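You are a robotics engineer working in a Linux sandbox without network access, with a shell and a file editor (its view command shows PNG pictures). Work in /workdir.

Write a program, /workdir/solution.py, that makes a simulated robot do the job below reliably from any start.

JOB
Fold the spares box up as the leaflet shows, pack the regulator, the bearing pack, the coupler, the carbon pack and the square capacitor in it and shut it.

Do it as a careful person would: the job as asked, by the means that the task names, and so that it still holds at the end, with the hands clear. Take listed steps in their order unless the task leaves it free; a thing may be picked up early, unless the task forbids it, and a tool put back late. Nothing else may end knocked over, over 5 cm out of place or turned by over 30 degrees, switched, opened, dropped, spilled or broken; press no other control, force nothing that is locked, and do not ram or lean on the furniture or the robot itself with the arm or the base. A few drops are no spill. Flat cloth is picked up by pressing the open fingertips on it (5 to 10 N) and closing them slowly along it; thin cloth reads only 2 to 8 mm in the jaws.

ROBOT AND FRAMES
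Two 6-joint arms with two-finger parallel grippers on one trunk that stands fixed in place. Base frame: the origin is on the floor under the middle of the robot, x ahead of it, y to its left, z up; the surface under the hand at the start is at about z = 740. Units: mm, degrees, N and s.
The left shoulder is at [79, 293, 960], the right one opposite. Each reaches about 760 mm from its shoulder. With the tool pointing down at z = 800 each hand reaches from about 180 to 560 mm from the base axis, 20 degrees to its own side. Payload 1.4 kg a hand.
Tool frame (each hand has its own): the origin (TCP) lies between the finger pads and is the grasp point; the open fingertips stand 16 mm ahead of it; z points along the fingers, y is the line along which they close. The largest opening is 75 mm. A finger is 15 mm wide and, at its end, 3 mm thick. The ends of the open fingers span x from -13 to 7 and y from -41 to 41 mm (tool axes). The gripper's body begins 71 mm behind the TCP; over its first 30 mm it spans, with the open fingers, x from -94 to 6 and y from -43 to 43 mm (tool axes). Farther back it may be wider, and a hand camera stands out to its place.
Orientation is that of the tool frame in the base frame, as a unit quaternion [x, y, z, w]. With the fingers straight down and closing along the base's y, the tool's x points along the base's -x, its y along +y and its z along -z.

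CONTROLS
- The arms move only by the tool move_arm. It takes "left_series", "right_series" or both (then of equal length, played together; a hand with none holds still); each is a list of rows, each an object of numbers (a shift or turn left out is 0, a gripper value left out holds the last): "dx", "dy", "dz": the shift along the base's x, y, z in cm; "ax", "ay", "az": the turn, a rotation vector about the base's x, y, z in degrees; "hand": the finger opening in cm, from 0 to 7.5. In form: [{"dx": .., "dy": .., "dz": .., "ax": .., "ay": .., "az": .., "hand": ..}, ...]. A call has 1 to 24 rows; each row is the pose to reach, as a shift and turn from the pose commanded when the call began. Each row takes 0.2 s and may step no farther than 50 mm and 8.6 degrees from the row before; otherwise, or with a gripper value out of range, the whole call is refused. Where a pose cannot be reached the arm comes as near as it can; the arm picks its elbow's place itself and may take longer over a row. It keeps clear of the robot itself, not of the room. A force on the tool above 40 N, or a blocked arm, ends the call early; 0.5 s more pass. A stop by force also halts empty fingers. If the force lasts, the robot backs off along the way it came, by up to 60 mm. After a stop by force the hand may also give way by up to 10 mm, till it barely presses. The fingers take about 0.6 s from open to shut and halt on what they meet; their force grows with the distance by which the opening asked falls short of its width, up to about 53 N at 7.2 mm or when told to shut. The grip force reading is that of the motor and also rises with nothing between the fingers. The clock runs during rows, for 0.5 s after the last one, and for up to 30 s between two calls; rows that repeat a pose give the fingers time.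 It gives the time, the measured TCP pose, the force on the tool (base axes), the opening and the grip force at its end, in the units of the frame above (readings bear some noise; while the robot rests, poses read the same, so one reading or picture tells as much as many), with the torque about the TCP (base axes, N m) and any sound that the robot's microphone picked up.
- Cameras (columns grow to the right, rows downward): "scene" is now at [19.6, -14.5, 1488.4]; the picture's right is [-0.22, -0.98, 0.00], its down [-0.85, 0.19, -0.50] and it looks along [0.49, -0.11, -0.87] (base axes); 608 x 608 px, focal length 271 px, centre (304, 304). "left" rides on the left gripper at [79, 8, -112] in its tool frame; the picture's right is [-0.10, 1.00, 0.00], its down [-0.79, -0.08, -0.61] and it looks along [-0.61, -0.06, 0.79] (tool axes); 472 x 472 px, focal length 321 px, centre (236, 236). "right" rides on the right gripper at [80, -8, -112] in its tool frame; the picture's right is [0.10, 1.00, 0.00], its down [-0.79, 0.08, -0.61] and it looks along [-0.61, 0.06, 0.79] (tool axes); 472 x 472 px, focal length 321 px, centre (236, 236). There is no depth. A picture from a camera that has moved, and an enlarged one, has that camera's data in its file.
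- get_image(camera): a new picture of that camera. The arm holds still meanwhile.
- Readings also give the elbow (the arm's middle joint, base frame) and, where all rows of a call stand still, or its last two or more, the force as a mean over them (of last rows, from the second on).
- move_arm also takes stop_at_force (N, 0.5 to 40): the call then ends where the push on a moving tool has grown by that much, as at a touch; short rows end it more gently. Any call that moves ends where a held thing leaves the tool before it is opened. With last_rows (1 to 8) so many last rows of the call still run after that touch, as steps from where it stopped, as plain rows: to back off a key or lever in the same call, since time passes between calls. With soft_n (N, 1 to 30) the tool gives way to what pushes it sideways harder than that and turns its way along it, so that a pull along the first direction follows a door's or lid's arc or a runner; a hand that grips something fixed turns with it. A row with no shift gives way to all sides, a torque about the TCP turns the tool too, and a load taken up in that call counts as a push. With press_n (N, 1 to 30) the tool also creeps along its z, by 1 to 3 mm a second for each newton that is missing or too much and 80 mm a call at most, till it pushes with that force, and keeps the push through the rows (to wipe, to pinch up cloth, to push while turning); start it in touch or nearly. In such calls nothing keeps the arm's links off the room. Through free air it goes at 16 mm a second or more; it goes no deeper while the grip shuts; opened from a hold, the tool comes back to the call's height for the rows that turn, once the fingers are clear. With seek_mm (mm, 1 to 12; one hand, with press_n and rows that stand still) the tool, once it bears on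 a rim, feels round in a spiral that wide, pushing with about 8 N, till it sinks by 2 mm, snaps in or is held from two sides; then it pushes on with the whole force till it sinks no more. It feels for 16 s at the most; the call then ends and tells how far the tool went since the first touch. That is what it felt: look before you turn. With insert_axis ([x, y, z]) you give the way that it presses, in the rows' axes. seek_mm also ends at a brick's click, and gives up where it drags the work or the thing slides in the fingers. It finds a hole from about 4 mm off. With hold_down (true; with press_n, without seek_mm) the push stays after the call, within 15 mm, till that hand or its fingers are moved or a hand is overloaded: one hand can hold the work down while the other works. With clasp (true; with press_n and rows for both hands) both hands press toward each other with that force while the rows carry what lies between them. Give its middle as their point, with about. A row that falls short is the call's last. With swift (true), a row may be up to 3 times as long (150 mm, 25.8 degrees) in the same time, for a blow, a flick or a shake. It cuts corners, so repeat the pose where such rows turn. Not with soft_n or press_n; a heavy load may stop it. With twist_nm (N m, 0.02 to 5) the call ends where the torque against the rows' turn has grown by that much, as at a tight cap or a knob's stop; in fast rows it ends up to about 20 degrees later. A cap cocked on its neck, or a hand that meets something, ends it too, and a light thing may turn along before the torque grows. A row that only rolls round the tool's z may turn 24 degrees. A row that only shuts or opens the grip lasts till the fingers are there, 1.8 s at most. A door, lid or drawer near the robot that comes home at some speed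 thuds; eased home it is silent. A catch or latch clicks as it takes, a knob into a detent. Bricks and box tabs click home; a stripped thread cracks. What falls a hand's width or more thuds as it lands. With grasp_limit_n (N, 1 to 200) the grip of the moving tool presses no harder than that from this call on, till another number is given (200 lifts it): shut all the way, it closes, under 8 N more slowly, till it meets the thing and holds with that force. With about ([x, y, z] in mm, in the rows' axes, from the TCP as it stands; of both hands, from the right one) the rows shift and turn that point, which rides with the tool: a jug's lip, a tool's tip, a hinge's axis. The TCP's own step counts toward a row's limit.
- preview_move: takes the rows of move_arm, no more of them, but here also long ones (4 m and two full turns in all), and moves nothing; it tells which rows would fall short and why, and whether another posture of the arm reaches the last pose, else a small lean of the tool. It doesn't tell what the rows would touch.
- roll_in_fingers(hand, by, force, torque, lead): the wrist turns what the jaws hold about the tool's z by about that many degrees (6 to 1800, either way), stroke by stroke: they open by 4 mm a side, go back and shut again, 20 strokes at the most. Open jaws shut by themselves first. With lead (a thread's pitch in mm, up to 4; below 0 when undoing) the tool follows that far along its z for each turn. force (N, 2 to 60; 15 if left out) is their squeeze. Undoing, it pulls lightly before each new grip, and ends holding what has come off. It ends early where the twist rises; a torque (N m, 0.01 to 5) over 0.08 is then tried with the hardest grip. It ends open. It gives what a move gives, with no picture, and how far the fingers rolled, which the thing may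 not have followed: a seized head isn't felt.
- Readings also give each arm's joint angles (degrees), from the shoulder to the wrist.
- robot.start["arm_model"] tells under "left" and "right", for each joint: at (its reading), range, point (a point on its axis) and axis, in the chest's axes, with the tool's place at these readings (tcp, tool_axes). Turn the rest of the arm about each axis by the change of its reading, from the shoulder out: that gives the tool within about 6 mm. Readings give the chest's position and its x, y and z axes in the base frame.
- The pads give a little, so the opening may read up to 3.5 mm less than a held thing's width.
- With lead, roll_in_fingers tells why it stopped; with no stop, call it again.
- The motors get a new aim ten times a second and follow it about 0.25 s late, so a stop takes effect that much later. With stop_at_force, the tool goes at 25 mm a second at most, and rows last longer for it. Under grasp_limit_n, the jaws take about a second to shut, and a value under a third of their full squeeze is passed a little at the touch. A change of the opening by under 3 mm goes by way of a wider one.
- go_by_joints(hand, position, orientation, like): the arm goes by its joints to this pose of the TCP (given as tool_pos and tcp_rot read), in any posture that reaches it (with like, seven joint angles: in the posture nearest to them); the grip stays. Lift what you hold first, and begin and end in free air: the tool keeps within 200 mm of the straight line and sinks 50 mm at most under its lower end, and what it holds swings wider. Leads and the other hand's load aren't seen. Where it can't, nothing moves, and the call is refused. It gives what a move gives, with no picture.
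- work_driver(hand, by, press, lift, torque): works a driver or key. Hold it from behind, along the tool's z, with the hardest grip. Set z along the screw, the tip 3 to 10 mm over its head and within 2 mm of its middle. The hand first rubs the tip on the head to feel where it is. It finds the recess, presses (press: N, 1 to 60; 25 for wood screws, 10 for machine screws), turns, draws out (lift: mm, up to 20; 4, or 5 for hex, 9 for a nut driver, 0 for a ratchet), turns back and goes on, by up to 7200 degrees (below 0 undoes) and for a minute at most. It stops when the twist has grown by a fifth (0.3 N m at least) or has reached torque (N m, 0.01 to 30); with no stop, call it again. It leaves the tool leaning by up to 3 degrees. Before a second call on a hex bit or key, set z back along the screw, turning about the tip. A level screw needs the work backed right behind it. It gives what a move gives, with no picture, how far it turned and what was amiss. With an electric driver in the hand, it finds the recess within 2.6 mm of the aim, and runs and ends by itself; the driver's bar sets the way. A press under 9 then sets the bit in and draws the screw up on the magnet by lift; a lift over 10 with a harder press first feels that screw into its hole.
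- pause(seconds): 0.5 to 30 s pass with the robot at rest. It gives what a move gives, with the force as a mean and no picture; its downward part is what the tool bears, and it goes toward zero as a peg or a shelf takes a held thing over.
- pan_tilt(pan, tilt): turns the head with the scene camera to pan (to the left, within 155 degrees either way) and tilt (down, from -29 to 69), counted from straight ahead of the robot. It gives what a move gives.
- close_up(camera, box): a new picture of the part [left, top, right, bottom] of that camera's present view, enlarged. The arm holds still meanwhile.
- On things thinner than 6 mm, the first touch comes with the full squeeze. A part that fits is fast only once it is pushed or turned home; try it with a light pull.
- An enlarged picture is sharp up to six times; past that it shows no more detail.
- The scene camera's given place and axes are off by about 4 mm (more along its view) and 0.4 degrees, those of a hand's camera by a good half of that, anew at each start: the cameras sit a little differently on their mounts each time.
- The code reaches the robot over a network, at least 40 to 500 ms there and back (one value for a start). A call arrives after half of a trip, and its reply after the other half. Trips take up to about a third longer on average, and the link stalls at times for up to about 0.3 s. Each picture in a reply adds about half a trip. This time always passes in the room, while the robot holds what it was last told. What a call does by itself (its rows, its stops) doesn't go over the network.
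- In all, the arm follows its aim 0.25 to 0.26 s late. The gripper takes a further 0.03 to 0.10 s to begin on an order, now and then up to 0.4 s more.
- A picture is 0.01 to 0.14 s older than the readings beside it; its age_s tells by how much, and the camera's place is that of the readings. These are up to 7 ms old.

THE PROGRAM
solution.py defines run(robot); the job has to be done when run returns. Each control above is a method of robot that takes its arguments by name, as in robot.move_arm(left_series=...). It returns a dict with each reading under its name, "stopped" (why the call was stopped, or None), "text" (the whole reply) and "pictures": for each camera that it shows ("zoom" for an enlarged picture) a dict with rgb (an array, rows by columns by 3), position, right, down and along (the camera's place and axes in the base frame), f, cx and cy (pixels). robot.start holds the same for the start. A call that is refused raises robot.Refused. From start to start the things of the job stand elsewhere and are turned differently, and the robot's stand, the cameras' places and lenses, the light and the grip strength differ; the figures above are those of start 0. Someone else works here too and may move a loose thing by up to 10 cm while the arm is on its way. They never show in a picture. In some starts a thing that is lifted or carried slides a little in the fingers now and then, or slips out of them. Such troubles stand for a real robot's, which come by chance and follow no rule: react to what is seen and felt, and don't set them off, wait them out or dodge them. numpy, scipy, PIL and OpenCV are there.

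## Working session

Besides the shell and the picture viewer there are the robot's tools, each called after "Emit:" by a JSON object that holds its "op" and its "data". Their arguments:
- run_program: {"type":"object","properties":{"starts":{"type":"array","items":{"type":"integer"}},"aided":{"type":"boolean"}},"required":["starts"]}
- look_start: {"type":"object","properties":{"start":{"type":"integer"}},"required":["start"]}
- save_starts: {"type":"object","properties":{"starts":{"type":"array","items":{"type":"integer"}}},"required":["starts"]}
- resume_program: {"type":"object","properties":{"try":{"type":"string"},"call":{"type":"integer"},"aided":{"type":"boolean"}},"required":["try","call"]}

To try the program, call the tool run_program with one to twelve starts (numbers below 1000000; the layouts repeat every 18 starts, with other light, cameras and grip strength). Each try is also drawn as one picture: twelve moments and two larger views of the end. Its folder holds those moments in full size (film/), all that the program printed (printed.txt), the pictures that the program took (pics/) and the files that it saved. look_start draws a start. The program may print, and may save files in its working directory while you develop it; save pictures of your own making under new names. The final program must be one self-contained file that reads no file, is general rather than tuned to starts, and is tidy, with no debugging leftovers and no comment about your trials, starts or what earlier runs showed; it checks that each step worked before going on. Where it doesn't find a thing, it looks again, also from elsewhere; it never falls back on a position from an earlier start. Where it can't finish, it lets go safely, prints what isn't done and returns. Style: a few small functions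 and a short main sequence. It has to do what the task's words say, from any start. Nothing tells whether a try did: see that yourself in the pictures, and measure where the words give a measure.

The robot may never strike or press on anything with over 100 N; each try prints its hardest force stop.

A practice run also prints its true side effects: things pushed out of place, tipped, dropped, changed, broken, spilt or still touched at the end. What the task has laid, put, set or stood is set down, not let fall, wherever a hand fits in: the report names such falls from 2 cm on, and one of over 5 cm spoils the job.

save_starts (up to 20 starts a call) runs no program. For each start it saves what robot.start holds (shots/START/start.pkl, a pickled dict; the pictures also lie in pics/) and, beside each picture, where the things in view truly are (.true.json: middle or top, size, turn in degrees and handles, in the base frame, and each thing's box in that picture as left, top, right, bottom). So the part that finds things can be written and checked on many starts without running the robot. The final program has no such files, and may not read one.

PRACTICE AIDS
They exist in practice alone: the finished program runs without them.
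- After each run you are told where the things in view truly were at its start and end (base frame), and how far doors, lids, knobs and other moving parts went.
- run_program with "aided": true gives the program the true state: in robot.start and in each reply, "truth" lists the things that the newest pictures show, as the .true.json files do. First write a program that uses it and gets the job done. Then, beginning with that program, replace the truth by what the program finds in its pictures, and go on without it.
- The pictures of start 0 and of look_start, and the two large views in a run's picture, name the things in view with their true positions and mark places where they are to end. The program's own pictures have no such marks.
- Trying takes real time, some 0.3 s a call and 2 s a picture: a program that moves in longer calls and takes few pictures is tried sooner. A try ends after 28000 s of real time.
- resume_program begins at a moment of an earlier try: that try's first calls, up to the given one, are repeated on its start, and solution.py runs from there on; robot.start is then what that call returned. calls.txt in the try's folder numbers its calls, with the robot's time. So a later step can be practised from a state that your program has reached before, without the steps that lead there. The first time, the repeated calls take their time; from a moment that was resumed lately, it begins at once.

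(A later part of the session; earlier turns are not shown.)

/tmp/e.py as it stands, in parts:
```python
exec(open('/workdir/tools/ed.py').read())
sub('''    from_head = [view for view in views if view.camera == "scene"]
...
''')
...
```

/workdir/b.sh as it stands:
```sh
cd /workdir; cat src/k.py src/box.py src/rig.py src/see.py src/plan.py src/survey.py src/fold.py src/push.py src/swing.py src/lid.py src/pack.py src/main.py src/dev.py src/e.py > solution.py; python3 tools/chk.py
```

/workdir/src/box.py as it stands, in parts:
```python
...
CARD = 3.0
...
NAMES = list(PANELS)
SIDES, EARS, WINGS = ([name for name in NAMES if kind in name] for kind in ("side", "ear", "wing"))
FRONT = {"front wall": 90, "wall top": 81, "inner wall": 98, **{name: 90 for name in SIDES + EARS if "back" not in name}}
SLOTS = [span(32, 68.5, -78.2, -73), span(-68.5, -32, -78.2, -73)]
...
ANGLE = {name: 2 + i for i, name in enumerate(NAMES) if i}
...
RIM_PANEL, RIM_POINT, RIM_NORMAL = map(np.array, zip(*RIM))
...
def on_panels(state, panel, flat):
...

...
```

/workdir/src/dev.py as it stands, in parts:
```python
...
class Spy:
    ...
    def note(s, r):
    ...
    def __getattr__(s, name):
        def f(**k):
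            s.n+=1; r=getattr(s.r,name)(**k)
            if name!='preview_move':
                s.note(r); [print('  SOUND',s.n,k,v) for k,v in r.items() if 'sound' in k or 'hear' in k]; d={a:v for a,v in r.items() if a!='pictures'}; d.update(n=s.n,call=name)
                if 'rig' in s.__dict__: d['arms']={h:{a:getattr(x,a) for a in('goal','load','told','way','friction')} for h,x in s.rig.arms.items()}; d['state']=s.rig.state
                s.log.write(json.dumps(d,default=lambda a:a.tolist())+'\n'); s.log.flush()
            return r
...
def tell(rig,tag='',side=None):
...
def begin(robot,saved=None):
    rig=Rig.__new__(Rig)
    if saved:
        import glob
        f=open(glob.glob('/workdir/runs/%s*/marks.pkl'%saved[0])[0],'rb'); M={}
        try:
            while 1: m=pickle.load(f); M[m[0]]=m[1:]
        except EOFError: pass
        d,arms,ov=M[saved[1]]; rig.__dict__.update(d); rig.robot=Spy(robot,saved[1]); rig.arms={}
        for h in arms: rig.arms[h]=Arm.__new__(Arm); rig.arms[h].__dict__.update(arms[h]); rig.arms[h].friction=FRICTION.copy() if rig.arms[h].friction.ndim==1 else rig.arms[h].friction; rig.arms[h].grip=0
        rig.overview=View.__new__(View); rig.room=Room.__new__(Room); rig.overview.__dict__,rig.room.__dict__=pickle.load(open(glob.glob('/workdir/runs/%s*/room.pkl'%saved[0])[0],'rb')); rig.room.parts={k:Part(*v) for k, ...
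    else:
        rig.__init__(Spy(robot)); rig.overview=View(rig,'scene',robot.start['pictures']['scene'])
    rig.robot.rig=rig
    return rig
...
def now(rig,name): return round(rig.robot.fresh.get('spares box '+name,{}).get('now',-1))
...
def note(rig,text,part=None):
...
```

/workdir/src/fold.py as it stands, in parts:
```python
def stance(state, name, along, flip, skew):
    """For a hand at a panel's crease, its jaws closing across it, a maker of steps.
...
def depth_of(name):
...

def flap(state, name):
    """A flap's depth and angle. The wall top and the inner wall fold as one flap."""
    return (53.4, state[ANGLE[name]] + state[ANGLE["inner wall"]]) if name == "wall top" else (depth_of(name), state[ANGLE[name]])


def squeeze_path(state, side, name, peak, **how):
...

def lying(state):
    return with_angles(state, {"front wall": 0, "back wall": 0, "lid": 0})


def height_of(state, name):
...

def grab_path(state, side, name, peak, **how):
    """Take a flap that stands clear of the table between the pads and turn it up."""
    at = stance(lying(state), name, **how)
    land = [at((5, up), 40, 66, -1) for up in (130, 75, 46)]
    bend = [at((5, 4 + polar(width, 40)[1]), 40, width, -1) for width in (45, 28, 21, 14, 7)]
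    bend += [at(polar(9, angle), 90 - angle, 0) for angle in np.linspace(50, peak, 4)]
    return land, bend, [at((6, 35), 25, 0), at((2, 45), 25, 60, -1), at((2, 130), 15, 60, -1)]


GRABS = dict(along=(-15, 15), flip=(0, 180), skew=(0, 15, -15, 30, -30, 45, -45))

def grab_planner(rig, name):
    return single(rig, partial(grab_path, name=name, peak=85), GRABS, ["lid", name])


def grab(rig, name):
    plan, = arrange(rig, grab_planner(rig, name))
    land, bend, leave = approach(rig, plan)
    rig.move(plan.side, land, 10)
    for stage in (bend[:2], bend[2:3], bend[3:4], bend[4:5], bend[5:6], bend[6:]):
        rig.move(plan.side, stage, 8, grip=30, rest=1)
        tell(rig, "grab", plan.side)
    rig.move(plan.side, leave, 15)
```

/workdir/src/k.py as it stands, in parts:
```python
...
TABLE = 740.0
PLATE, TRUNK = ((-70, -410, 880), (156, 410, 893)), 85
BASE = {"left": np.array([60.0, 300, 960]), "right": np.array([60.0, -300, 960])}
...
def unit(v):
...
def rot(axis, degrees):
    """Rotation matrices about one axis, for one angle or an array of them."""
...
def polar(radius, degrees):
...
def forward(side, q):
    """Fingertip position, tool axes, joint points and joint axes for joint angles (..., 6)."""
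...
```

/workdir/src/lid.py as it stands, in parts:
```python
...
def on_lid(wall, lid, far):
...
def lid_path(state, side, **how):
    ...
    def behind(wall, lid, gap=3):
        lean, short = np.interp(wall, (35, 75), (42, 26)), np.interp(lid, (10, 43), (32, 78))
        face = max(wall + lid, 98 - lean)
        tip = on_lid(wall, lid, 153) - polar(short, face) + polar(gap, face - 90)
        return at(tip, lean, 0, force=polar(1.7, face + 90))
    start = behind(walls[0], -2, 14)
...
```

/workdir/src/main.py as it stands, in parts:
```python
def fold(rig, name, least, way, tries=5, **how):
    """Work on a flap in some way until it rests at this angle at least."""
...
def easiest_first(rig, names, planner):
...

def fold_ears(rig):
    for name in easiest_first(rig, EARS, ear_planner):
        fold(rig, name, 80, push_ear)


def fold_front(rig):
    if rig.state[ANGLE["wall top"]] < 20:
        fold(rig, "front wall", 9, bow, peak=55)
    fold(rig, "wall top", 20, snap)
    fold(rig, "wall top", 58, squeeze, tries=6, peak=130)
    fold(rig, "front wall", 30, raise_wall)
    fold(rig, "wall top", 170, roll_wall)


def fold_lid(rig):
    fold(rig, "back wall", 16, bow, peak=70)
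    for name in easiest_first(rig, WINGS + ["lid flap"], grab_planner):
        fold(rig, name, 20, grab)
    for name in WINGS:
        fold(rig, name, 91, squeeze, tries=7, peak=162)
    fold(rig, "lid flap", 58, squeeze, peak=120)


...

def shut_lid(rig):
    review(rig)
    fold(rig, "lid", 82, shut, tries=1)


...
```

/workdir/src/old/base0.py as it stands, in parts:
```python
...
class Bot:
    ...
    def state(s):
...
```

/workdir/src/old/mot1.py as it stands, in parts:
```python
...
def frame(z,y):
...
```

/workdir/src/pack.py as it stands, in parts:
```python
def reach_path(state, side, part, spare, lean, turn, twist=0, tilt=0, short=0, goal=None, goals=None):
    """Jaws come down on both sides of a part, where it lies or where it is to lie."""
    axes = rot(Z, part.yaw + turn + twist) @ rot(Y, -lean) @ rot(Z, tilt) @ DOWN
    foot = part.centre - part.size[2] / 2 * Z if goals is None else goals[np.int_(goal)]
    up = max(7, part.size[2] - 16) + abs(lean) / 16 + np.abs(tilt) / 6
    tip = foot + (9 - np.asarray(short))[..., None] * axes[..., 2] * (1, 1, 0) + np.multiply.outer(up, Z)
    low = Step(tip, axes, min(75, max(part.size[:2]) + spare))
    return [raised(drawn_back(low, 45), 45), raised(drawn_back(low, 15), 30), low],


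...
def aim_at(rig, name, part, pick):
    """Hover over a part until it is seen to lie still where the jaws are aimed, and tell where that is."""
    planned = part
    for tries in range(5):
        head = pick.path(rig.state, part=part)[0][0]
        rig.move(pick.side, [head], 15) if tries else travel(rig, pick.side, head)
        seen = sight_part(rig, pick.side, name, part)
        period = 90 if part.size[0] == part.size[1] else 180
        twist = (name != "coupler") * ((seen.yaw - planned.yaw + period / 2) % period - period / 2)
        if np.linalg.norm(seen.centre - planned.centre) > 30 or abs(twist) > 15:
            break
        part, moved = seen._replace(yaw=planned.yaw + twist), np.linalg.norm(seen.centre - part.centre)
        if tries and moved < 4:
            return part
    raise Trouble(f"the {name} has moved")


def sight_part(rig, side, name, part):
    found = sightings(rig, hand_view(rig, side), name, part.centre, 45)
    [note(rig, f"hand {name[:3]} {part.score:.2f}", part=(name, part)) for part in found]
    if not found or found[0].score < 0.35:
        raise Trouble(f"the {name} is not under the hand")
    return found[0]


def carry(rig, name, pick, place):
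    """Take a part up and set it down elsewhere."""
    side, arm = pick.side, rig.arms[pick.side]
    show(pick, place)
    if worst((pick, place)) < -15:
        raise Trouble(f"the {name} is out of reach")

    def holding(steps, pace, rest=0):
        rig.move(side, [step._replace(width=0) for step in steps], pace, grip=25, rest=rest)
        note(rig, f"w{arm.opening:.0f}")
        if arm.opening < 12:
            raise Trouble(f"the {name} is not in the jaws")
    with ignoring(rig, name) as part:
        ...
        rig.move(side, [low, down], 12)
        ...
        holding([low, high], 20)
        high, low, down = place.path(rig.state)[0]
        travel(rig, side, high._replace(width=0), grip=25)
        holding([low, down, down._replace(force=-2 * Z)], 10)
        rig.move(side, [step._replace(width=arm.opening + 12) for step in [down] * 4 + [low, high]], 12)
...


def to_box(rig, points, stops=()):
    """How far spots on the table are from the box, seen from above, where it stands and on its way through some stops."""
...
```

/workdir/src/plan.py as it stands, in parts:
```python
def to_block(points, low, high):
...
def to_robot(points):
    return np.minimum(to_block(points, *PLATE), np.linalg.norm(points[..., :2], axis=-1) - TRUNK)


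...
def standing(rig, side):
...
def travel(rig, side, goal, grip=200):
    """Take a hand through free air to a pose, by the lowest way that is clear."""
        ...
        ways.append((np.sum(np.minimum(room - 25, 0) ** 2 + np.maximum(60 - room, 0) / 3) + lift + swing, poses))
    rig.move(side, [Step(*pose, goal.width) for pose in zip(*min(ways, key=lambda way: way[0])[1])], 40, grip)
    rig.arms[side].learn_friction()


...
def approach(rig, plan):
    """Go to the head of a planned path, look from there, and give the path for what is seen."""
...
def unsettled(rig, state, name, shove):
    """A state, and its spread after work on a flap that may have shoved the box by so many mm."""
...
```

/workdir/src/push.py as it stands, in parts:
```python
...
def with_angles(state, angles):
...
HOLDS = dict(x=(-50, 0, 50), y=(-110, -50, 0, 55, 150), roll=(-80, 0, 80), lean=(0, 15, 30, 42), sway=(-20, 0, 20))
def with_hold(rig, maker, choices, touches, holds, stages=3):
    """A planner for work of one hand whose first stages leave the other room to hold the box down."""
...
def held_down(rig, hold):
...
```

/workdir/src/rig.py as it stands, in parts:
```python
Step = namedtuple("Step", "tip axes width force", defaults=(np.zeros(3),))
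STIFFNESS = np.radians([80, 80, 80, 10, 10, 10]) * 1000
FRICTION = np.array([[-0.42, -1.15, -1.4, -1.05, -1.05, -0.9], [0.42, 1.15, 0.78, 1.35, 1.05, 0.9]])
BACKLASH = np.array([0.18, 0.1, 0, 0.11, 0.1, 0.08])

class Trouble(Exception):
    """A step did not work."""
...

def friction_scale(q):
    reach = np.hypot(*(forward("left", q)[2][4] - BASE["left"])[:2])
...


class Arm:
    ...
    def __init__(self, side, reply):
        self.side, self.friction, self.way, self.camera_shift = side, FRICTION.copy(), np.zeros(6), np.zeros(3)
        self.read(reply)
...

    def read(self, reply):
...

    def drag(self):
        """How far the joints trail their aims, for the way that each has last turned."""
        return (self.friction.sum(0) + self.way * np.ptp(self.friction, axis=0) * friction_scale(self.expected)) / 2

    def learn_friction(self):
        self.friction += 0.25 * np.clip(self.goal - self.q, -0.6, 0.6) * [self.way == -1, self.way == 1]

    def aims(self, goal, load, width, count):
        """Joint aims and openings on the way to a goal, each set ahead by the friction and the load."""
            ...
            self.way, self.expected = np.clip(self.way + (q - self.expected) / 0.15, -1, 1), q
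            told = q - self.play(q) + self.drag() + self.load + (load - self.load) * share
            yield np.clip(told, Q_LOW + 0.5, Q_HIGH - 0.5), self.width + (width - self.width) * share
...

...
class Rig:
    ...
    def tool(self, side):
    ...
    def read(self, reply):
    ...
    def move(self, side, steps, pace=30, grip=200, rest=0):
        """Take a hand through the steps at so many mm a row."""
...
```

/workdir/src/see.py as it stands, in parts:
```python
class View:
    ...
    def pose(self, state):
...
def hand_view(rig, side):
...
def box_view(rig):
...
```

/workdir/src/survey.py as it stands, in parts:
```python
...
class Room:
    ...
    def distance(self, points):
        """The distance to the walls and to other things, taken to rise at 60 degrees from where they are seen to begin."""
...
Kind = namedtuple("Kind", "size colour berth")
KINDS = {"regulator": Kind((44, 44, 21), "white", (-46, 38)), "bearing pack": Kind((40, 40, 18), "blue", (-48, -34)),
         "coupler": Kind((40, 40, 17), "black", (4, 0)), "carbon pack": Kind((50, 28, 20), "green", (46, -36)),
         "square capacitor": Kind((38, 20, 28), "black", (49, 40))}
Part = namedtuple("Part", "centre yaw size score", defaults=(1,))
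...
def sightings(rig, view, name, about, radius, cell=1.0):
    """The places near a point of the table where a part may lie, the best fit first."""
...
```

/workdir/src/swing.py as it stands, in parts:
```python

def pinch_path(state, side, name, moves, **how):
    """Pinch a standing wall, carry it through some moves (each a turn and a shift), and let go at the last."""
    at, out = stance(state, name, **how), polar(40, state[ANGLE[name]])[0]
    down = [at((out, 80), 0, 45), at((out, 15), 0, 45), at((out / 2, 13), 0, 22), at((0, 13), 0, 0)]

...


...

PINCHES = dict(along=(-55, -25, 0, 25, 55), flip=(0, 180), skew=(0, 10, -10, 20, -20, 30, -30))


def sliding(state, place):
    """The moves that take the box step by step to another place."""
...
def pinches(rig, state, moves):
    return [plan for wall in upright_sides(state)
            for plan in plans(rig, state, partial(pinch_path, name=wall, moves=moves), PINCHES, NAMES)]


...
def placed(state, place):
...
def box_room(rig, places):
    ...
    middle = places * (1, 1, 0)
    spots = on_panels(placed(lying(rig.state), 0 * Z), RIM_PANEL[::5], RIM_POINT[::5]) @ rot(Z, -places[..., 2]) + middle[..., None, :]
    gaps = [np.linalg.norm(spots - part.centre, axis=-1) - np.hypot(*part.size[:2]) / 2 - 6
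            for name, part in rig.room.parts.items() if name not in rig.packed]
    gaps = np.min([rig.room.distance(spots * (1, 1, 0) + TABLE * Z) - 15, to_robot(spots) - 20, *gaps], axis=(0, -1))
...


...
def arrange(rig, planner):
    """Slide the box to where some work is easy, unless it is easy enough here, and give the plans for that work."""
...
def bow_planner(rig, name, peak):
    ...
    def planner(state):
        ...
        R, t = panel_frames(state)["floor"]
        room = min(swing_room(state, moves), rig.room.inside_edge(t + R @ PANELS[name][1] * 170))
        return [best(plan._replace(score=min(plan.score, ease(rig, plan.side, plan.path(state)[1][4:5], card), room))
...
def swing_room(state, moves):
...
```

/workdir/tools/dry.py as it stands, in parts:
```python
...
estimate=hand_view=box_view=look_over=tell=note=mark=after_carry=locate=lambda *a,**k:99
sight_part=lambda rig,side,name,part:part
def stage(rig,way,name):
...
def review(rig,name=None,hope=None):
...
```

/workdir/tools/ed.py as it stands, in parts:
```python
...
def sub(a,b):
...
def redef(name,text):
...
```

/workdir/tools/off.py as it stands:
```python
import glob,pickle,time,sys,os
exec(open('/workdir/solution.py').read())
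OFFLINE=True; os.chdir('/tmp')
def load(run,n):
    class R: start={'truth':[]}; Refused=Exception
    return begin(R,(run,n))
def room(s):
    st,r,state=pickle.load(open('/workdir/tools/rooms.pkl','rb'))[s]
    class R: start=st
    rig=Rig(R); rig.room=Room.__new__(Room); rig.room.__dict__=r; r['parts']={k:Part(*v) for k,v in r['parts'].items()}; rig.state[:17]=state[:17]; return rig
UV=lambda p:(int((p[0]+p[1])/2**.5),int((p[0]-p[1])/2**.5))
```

```bash
cd /workdir
python3 - <<'E'
exec(open('tools/ed.py').read())
# friction
sub('''FRICTION = np.array([[-0.42, -1.15, -1.4, -1.05, -1.05, -0.9], [0.42, 1.15, 0.78, 1.35, 1.05, 0.9]])
''','')
redef('friction_scale','''def drag(q, way):
    """How far the joints trail their aims, for the way that each has last turned."""
    reach = np.hypot(*(forward("left", q)[2][4] - BASE["left"])[:2])
    return way * (0.35, 0.1 + reach / 275, 1.04, 1.35, 1, 0.83) + (0, -0.2, -0.3, 0.25, 0, 0)
''')
sub('self.side, self.friction, self.way, self.camera_shift = side, FRICTION.copy(), np.zeros(6), np.zeros(3)','self.side, self.way, self.camera_shift = side, np.zeros(6), np.zeros(3)')
sub('''    def drag(self):
        """How far the joints trail their aims, for the way that each has last turned."""
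        return (self.friction.sum(0) + self.way * np.ptp(self.friction, axis=0) * friction_scale(self.expected)) / 2

    def learn_friction(self):
        self.friction += 0.25 * np.clip(self.goal - self.q, -0.6, 0.6) * [self.way == -1, self.way == 1]

''','')
sub('+ self.drag() +','+ drag(q, self.way) +')
sub('''    rig.move(side, [Step(*pose, goal.width) for pose in zip(*min(ways, key=lambda way: way[0])[1])], 40, grip)
    rig.arms[side].learn_friction()
''','''    pace = np.interp(min(start[2], end[2]), (-45, -10), (22, 40))
    rig.move(side, [Step(*pose, goal.width) for pose in zip(*min(ways, key=lambda way: way[0])[1])], pace, grip)
''')
sub("; rig.arms[h].friction=FRICTION.copy() if rig.arms[h].friction.ndim==1 else rig.arms[h].friction","")
sub("'way','friction')","'way')")
# robot keep-out
sub('PLATE, TRUNK = ((-70, -410, 880), (156, 410, 893)), 85','PLATE, CHEST, TRUNK = np.array([[(-70, -y, z), (x, y, 893)] for x, y, z in ((156, 410, 880), (156, 410, 780), (70, 70, 0))])')
sub('np.minimum(to_block(points, *PLATE), np.linalg.norm(points[..., :2], axis=-1) - TRUNK)','np.minimum(to_block(points, *CHEST), to_block(points, *TRUNK))')
sub('''    spots = on_panels(placed(lying(rig.state), 0 * Z), RIM_PANEL[::5], RIM_POINT[::5]) @ rot(Z, -places[..., 2]) + middle[..., None, :]
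    gaps = [np.linalg.norm(spots - part.centre, axis=-1) - np.hypot(*part.size[:2]) / 2 - 6
''','''    flat, standing = (on_panels(placed(state, 0 * Z), RIM_PANEL[::5], RIM_POINT[::5]) for state in (lying(rig.state), rig.state))
    spots = np.c_[flat[:, :2], standing[:, 2]] @ rot(Z, -places[..., 2]) + middle[..., None, :]
    gaps = [np.linalg.norm((spots - part.centre)[..., :2], axis=-1) - np.hypot(*part.size[:2]) / 2 - 10
''')
redef('lying','''def lying(state):
    """The box with the panels that are loose at its ends pressed onto the table."""
    return with_angles(state, dict.fromkeys(["back wall", "lid"] + ["front wall"] * int(state[ANGLE["inner wall"]] < 80), 0))
''')
sub("flat, standing = (on","flat, risen = (on"); sub("standing[:, 2]]","risen[:, 2]]")
# grab
redef('grab_path','''def grab_path(state, side, name, **how):
    """One finger goes under a flap that stands clear of the table and lifts it to the other; then both turn it up."""
    at, angles = stance(state, name, **how), np.linspace(0, 45, 5)
    land = [at((out, up), 45, width, -1) for out, up, width in ((10, 100, 75), (3, 42, 75), (-3, 20, 56))]
    lift = [at(polar(depth_of(name), angle) - polar(34, 45), 45, gap - 5, 1, gap=gap)
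            for angle, gap in zip(angles, 34 * np.tan(np.radians(45 - angles)) + CARD)]
    bend = [at(polar(7, angle), 90 - angle, 0) for angle in (60, 75, 90)]
    return land, lift + bend, [bend[0], at((4, 12), 30, 40), at((40, 100), 30, 40)]
''')
redef('grab_planner','''def grab_planner(rig, name):
    return with_hold(rig, partial(grab_path, name=name), GRABS, ["lid", name], dict(HOLDS, y=(-25, 15)))
''')
redef('grab','''def grab(rig, name):
    work, hold = arrange(rig, grab_planner(rig, name))
    with held_down(rig, hold):
        land, bend, leave = approach(rig, work)
        rig.move(work.side, land, 10)
        for step in bend:
            rig.move(work.side, [step], 8, grip=30, rest=1)
            tell(rig, "grab", work.side)
        rig.move(work.side, leave, 15)
    return {name: 42}
''')
# pinch
sub('''def pinch_path(state, side, name, moves, **how):
    """Pinch a standing wall, carry it through some moves (each a turn and a shift), and let go at the last."""
    at, out = stance(state, name, **how), polar(40, state[ANGLE[name]])[0]
''','''def pinch_path(state, side, name, moves, along, flip, skew):
    """Pinch a standing wall between its ears, carry it through some moves (each a turn and a shift), and let go at the last."""
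    wide, slopes = np.cos(np.radians(flip)), 35 * np.tan(np.radians([np.maximum(0, -skew), 43 + skew]))
    at = stance(state, name, wide * np.clip(wide * along, slopes[0] - 56, 56 - slopes[1]), flip, skew)
    out = polar(40, state[ANGLE[name]])[0]
''')
sub('skew=(0, 10, -10, 20, -20, 30, -30))\n\n\ndef sliding','skew=(0, 10, 18, -10, -20, -30))\n\n\ndef sliding')
sub('moves=moves), PINCHES, NAMES)]','moves=moves), PINCHES, TRAY)]')
sub('''FRONT = {''','''TRAY = [name for name in NAMES if "lid" not in name]
FRONT = {''')
# parts
sub('''    axes = rot(Z, part.yaw + turn + twist) @''','''    twist = twist * np.where(turn % 180, part.size[1] / part.size[0], 1) ** 2
    axes = rot(Z, part.yaw + turn + twist) @''')
sub("seen = sight_part(rig, pick.side, name, part)","seen = sight_part(rig, pick.side, name, planned)")
redef('sight_part','''def sight_part(rig, side, name, part):
    """Where a hand sees a part. The flatter it looks, the less it is trusted for the distance."""
    view = hand_view(rig, side)
    found, sight = sightings(rig, view, name, part.centre, 45), unit(part.centre - view.pose(rig.state)[0]) * (1, 1, 0)
    if not found or found[0].score < 0.3:
        raise Trouble(f"the {name} is not under the hand")
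    seen = found[0]._replace(centre=found[0].centre - sight * np.clip(sight @ (found[0].centre - part.centre), -15, 15) * (sight @ sight))
    note(rig, f"h{seen.score:.2f}", part=(name, seen))
    return seen
''')
sub('''        high, low, down = place.path(rig.state)[0]
        travel(rig, side, high._replace(width=0), grip=25)
''','''        travel(rig, side, place.path(rig.state)[0][0]._replace(width=0), grip=25)
        if to_box(rig, rig.tool(side).tip[None]) < 40:
            estimate(rig, [hand_view(rig, side), box_view(rig)], [unsettled(rig, rig.state, None, 10)])
        high, low, down = place.path(rig.state)[0]
''')
sub('''"white", (-46, 38)), "bearing pack": Kind((40, 40, 18), "blue", (-48, -34)),''','''"white", (-44, 41)), "bearing pack": Kind((40, 40, 18), "blue", (-46, -31)),''')
sub('''"black", (4, 0)), "carbon pack": Kind((50, 28, 20), "green", (46, -36)),''','''"black", (2, 5)), "carbon pack": Kind((50, 28, 20), "green", (45, -33)),''')
sub('(49, 40))}','(48, 43))}')
# shut
sub('''        tip = on_lid(wall, lid, 153) - polar(short, face) + polar(gap, face - 90)
        return at(tip, lean,''','''        tip = on_lid(wall, lid, 153) - polar(short, face) + polar(gap, face - 90)
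        return at(tip + polar(max(0, 6 - tip[1]) * 1.2, 90 - lean), lean,''')
redef('shut_lid','''def shut_lid(rig):
    review(rig)
    fold(rig, "lid", 85, shut, tries=3)
''')
redef('flap','''def flap(state, name):
    """A flap's depth and angle. The wall top folds as one with the inner wall, and the lid is shut where it lies level."""
    more = {"wall top": state[ANGLE["inner wall"]], "lid": state[ANGLE["back wall"]] - 90}.get(name, 0)
    return 53.4 if name == "wall top" else depth_of(name), state[ANGLE[name]] + more
''')
redef('fold_ears','''def fold_ears(rig, least=80):
    for name in easiest_first(rig, [name for name in EARS if rig.state[ANGLE[name]] < least], ear_planner):
        fold(rig, name, 80, push_ear)
''')
sub('''    if rig.state[ANGLE["wall top"]] < 20:
        fold(''','''    if rig.state[ANGLE["wall top"]] < 20:
        fold_ears(rig, 70)
        fold(''')
sub('''    fold(rig, "back wall", 16, bow, peak=70)
''','''    if rig.state[ANGLE["back wall"]] < 8:
        fold_ears(rig, 72)
    fold(rig, "back wall", 16, bow, peak=70)
''')
E
sed -i '/^SAVED/,$d' src/e.py; echo "SAVED=None; LAST=9" >> src/e.py; sh b.sh; cat tools/dry.py
```

```text
# kinematic dry run: dry.py layout...
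exec(open('/workdir/tools/off.py').read())
import traceback
class Fake:
    n=0; fresh={}
    def pause(s,**k): pass
def send(s,side,aims,grip):
    a=s.arms[side]; q=np.array([q for q,w in aims]); s.rows+=len(aims)+3
    a.q=a.expected=a.told=a.goal; a.opening=max(a.width,30 if grip==25 and len(s.room.parts)<5 else 0); a.grip=10
Rig.send=send
def mv(s,side,steps,*a,**k):
    q,sl,w,_=postures(side,steps); f=freedom(s,side,q,w,None,standing(s,other(side))).min()
    if f<-6 or sl.min()<0: print(f'!!{sys._getframe(1).f_code.co_name} {side[0]} free{f:.0f} slack{sl.min():.0f}',end=' ')
    _move(s,side,steps,*a,**k)
Rig.move=mv
estimate=hand_view=box_view=look_over=tell=note=mark=after_carry=locate=lambda *a,**k:99
sight_part=lambda rig,side,name,part:part
def stage(rig,way,name):
    way=getattr(way,'func',way)
    if way.__name__!='clear_away': rig.way=way.__name__
    rig.tag=f'{way.__name__[:5]}:{short(name)}'
def show(*ps):
  if worst(ps)<3 or 'tilt' in getattr(ps[0].path,'keywords',()): rig.slid=0; print(rig.tag,''.join(f"{p.side[0]}{p.score:.0f}" for p in ps if p.side)+(f"@{ps[0].path.keywords['lean']}{[int(ps[0].path.keywords.get(k,0)) for k in ('twist','tilt','short')] if 'tilt' in ps[0].path.keywords and ps[0].score<15 else ''}" if ps[0].path and 'spare' in ps[0].path.keywords else ''),end=' ',flush=True)
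def withdraw(rig): rig.failed=1
def travel_lid(rig): rig.state=with_angles(rig.state,{'back wall':90,'lid':58})
def review(rig,name=None,hope=None):
    names=[name] if name else []
    park(rig,*HANDS)
    if not names: rig.slid=1; print(f'>{rig.state[2]:.0f}',end=''); return
    if rig.failed: raise SystemError('stuck')
    n=names[0]; rig.way={'raise_side':'peel' if rig.state[ANGLE[n]]<5 else 'squeeze'}.get(rig.way,rig.way); a=rig.state[ANGLE[n]]
    rig.state=with_angles(rig.state,dict(peel={n:13},push_ear={n:88},bow={n:20},raise_wall={n:40},roll_wall={'front wall':90,'wall top':85,'inner wall':95},grab={n:43},shut={n:92},snap={n:69,'front wall':15},squeeze= {n:70} if n=='lid flap' else {n:50 if a<30 else 92 if "wing" in n else 84})[rig.way])
for s in map(int,sys.argv[1:]):
    rig=room(s); rig.robot=Fake(); rig.rows=rig.failed=rig.slid=0; rig.way=''; t=time.time(); print('##',s,end=' '); park(rig,*HANDS)
    try:
        for f in STAGES[1:]: rig.tag=rig.way=f.__name__; f(rig)
    except Exception as e: print('END',repr(e),[(f.name,f.lineno) for f in traceback.extract_tb(e.__traceback__)][-2:])
    print(f'cpu {time.time()-t:.0f} sim {rig.rows/5:.0f}',flush=True)
```

```bash
cd /workdir; python3 - <<'E'
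exec(open('tools/ed.py').read())
sub("rig.tool(side).tip[None]) < 40","rig.tool(side).tip[None]) < 55")
sub("room = min(swing_room(state, moves), rig","room = min(swing_room(with_angles(state, {name: 25}), moves), rig")
E
sed -i "s/^estimate=hand_view=/unsettled=estimate=hand_view=/; s/shut={n:92}/shut={n:92,'back wall':90}/; s/^def review(rig,name=None,hope=None):/def review(rig,name=None,hope=None):\n    if not name and sys._getframe(1).f_code.co_name!='slide': return/" tools/dry.py; sh b.sh; export OMP_NUM_THREADS=1; (timeout 560 python3 tools/dry.py 0 1 2 3 > /tmp/d1.txt 2>&1 &) ; timeout 560 python3 tools/dry.py 5 7 9 12 > /tmp/d2.txt 2>&1; sleep 5; cat /tmp/d1.txt /tmp/d2.txt
```

```text
## 0 clear:sc l20l20@12 >125>155>125>55>45>35>15>5>5>25>-25>-5>-15>-5pack:r r16r20@43 pack:cp l12l20@43[40, 0, 10] >-5cpu 89 sim 1360
## 1 >215>235>175>165>135>165>155>145pack:r l3l4@-15 pack:c l9l20@43[0, 0, 10] pack:cp l11l20@48[32, 20, 5] >155cpu 57 sim 1234
## 2 clear:c r20r16@30 clear:bp r17r20@30 >135>105>55>35>5>5>15>-5>-25>-5>25>15>5>15pack:sc r11r20@43[-40, 20, 5] >75>155cpu 65 sim 1393
## 3 clear:c l20l20@12 clear:r r20r20@30 >145>135clear:sc l19l13@36 clear:r r19r20@36 >85>55>-5clear:bp l20l16@12 >-5>5>55>95>85>85>75>45pack:cp r-9r10@55[-24, 20, 10] >25cpu 111 sim 1467
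## 5 clear:bp r20r10@30 clear:r l20l20@12 clear:cp l20l20@30 >145>125>65>45>15>-5>-5>75>125>85>75>55pack:sc l8l11@52[8, -20, 10] >45>25cpu 99 sim 1379
## 7 clear:cp r20r15@30 clear:sc r20r9@30 clear:c r20r16@36 clear:bp l12l19@30[32, 0, 10] >135>115clear:c r16r10@36 clear:r r18r20@22 clear:cp r20r16@43 >95>55clear:c l8l20@30[0, 0, 10] clear:bp l14l20@30[32, 0, 5] >45>35>45>45clear:c r20r9@0 clear:bp r20r20@12 >105>85>85pack:cp r15r20@43[8, 20, 5] shut:l r-62 lid: there is no room for the hands
END SystemError('stuck') [('fold', 1773), ('review', 31)]
cpu 128 sim 1537
## 9 clear:c l13l20@22[0, 20, 10] clear:bp l16l20@30 >135>125>65>45>-5>5>15>45>55>95>105>95>115>135pack:r r15r20@43 pack:r r9r20@36[32, -20, 10] pack:cp l-5l20@52[40, 0, 10] pack:sc l13l20@36[-32, 0, 5] >155cpu 95 sim 1469
## 12 clear:cp l18l20@22 >135>155>195>215>195>165>175>205>245>235>195pack:r r19r20@43 pack:c r14r20@55[0, 20, 10] pack:sc l19l20@43 >175cpu 56 sim 1359
```

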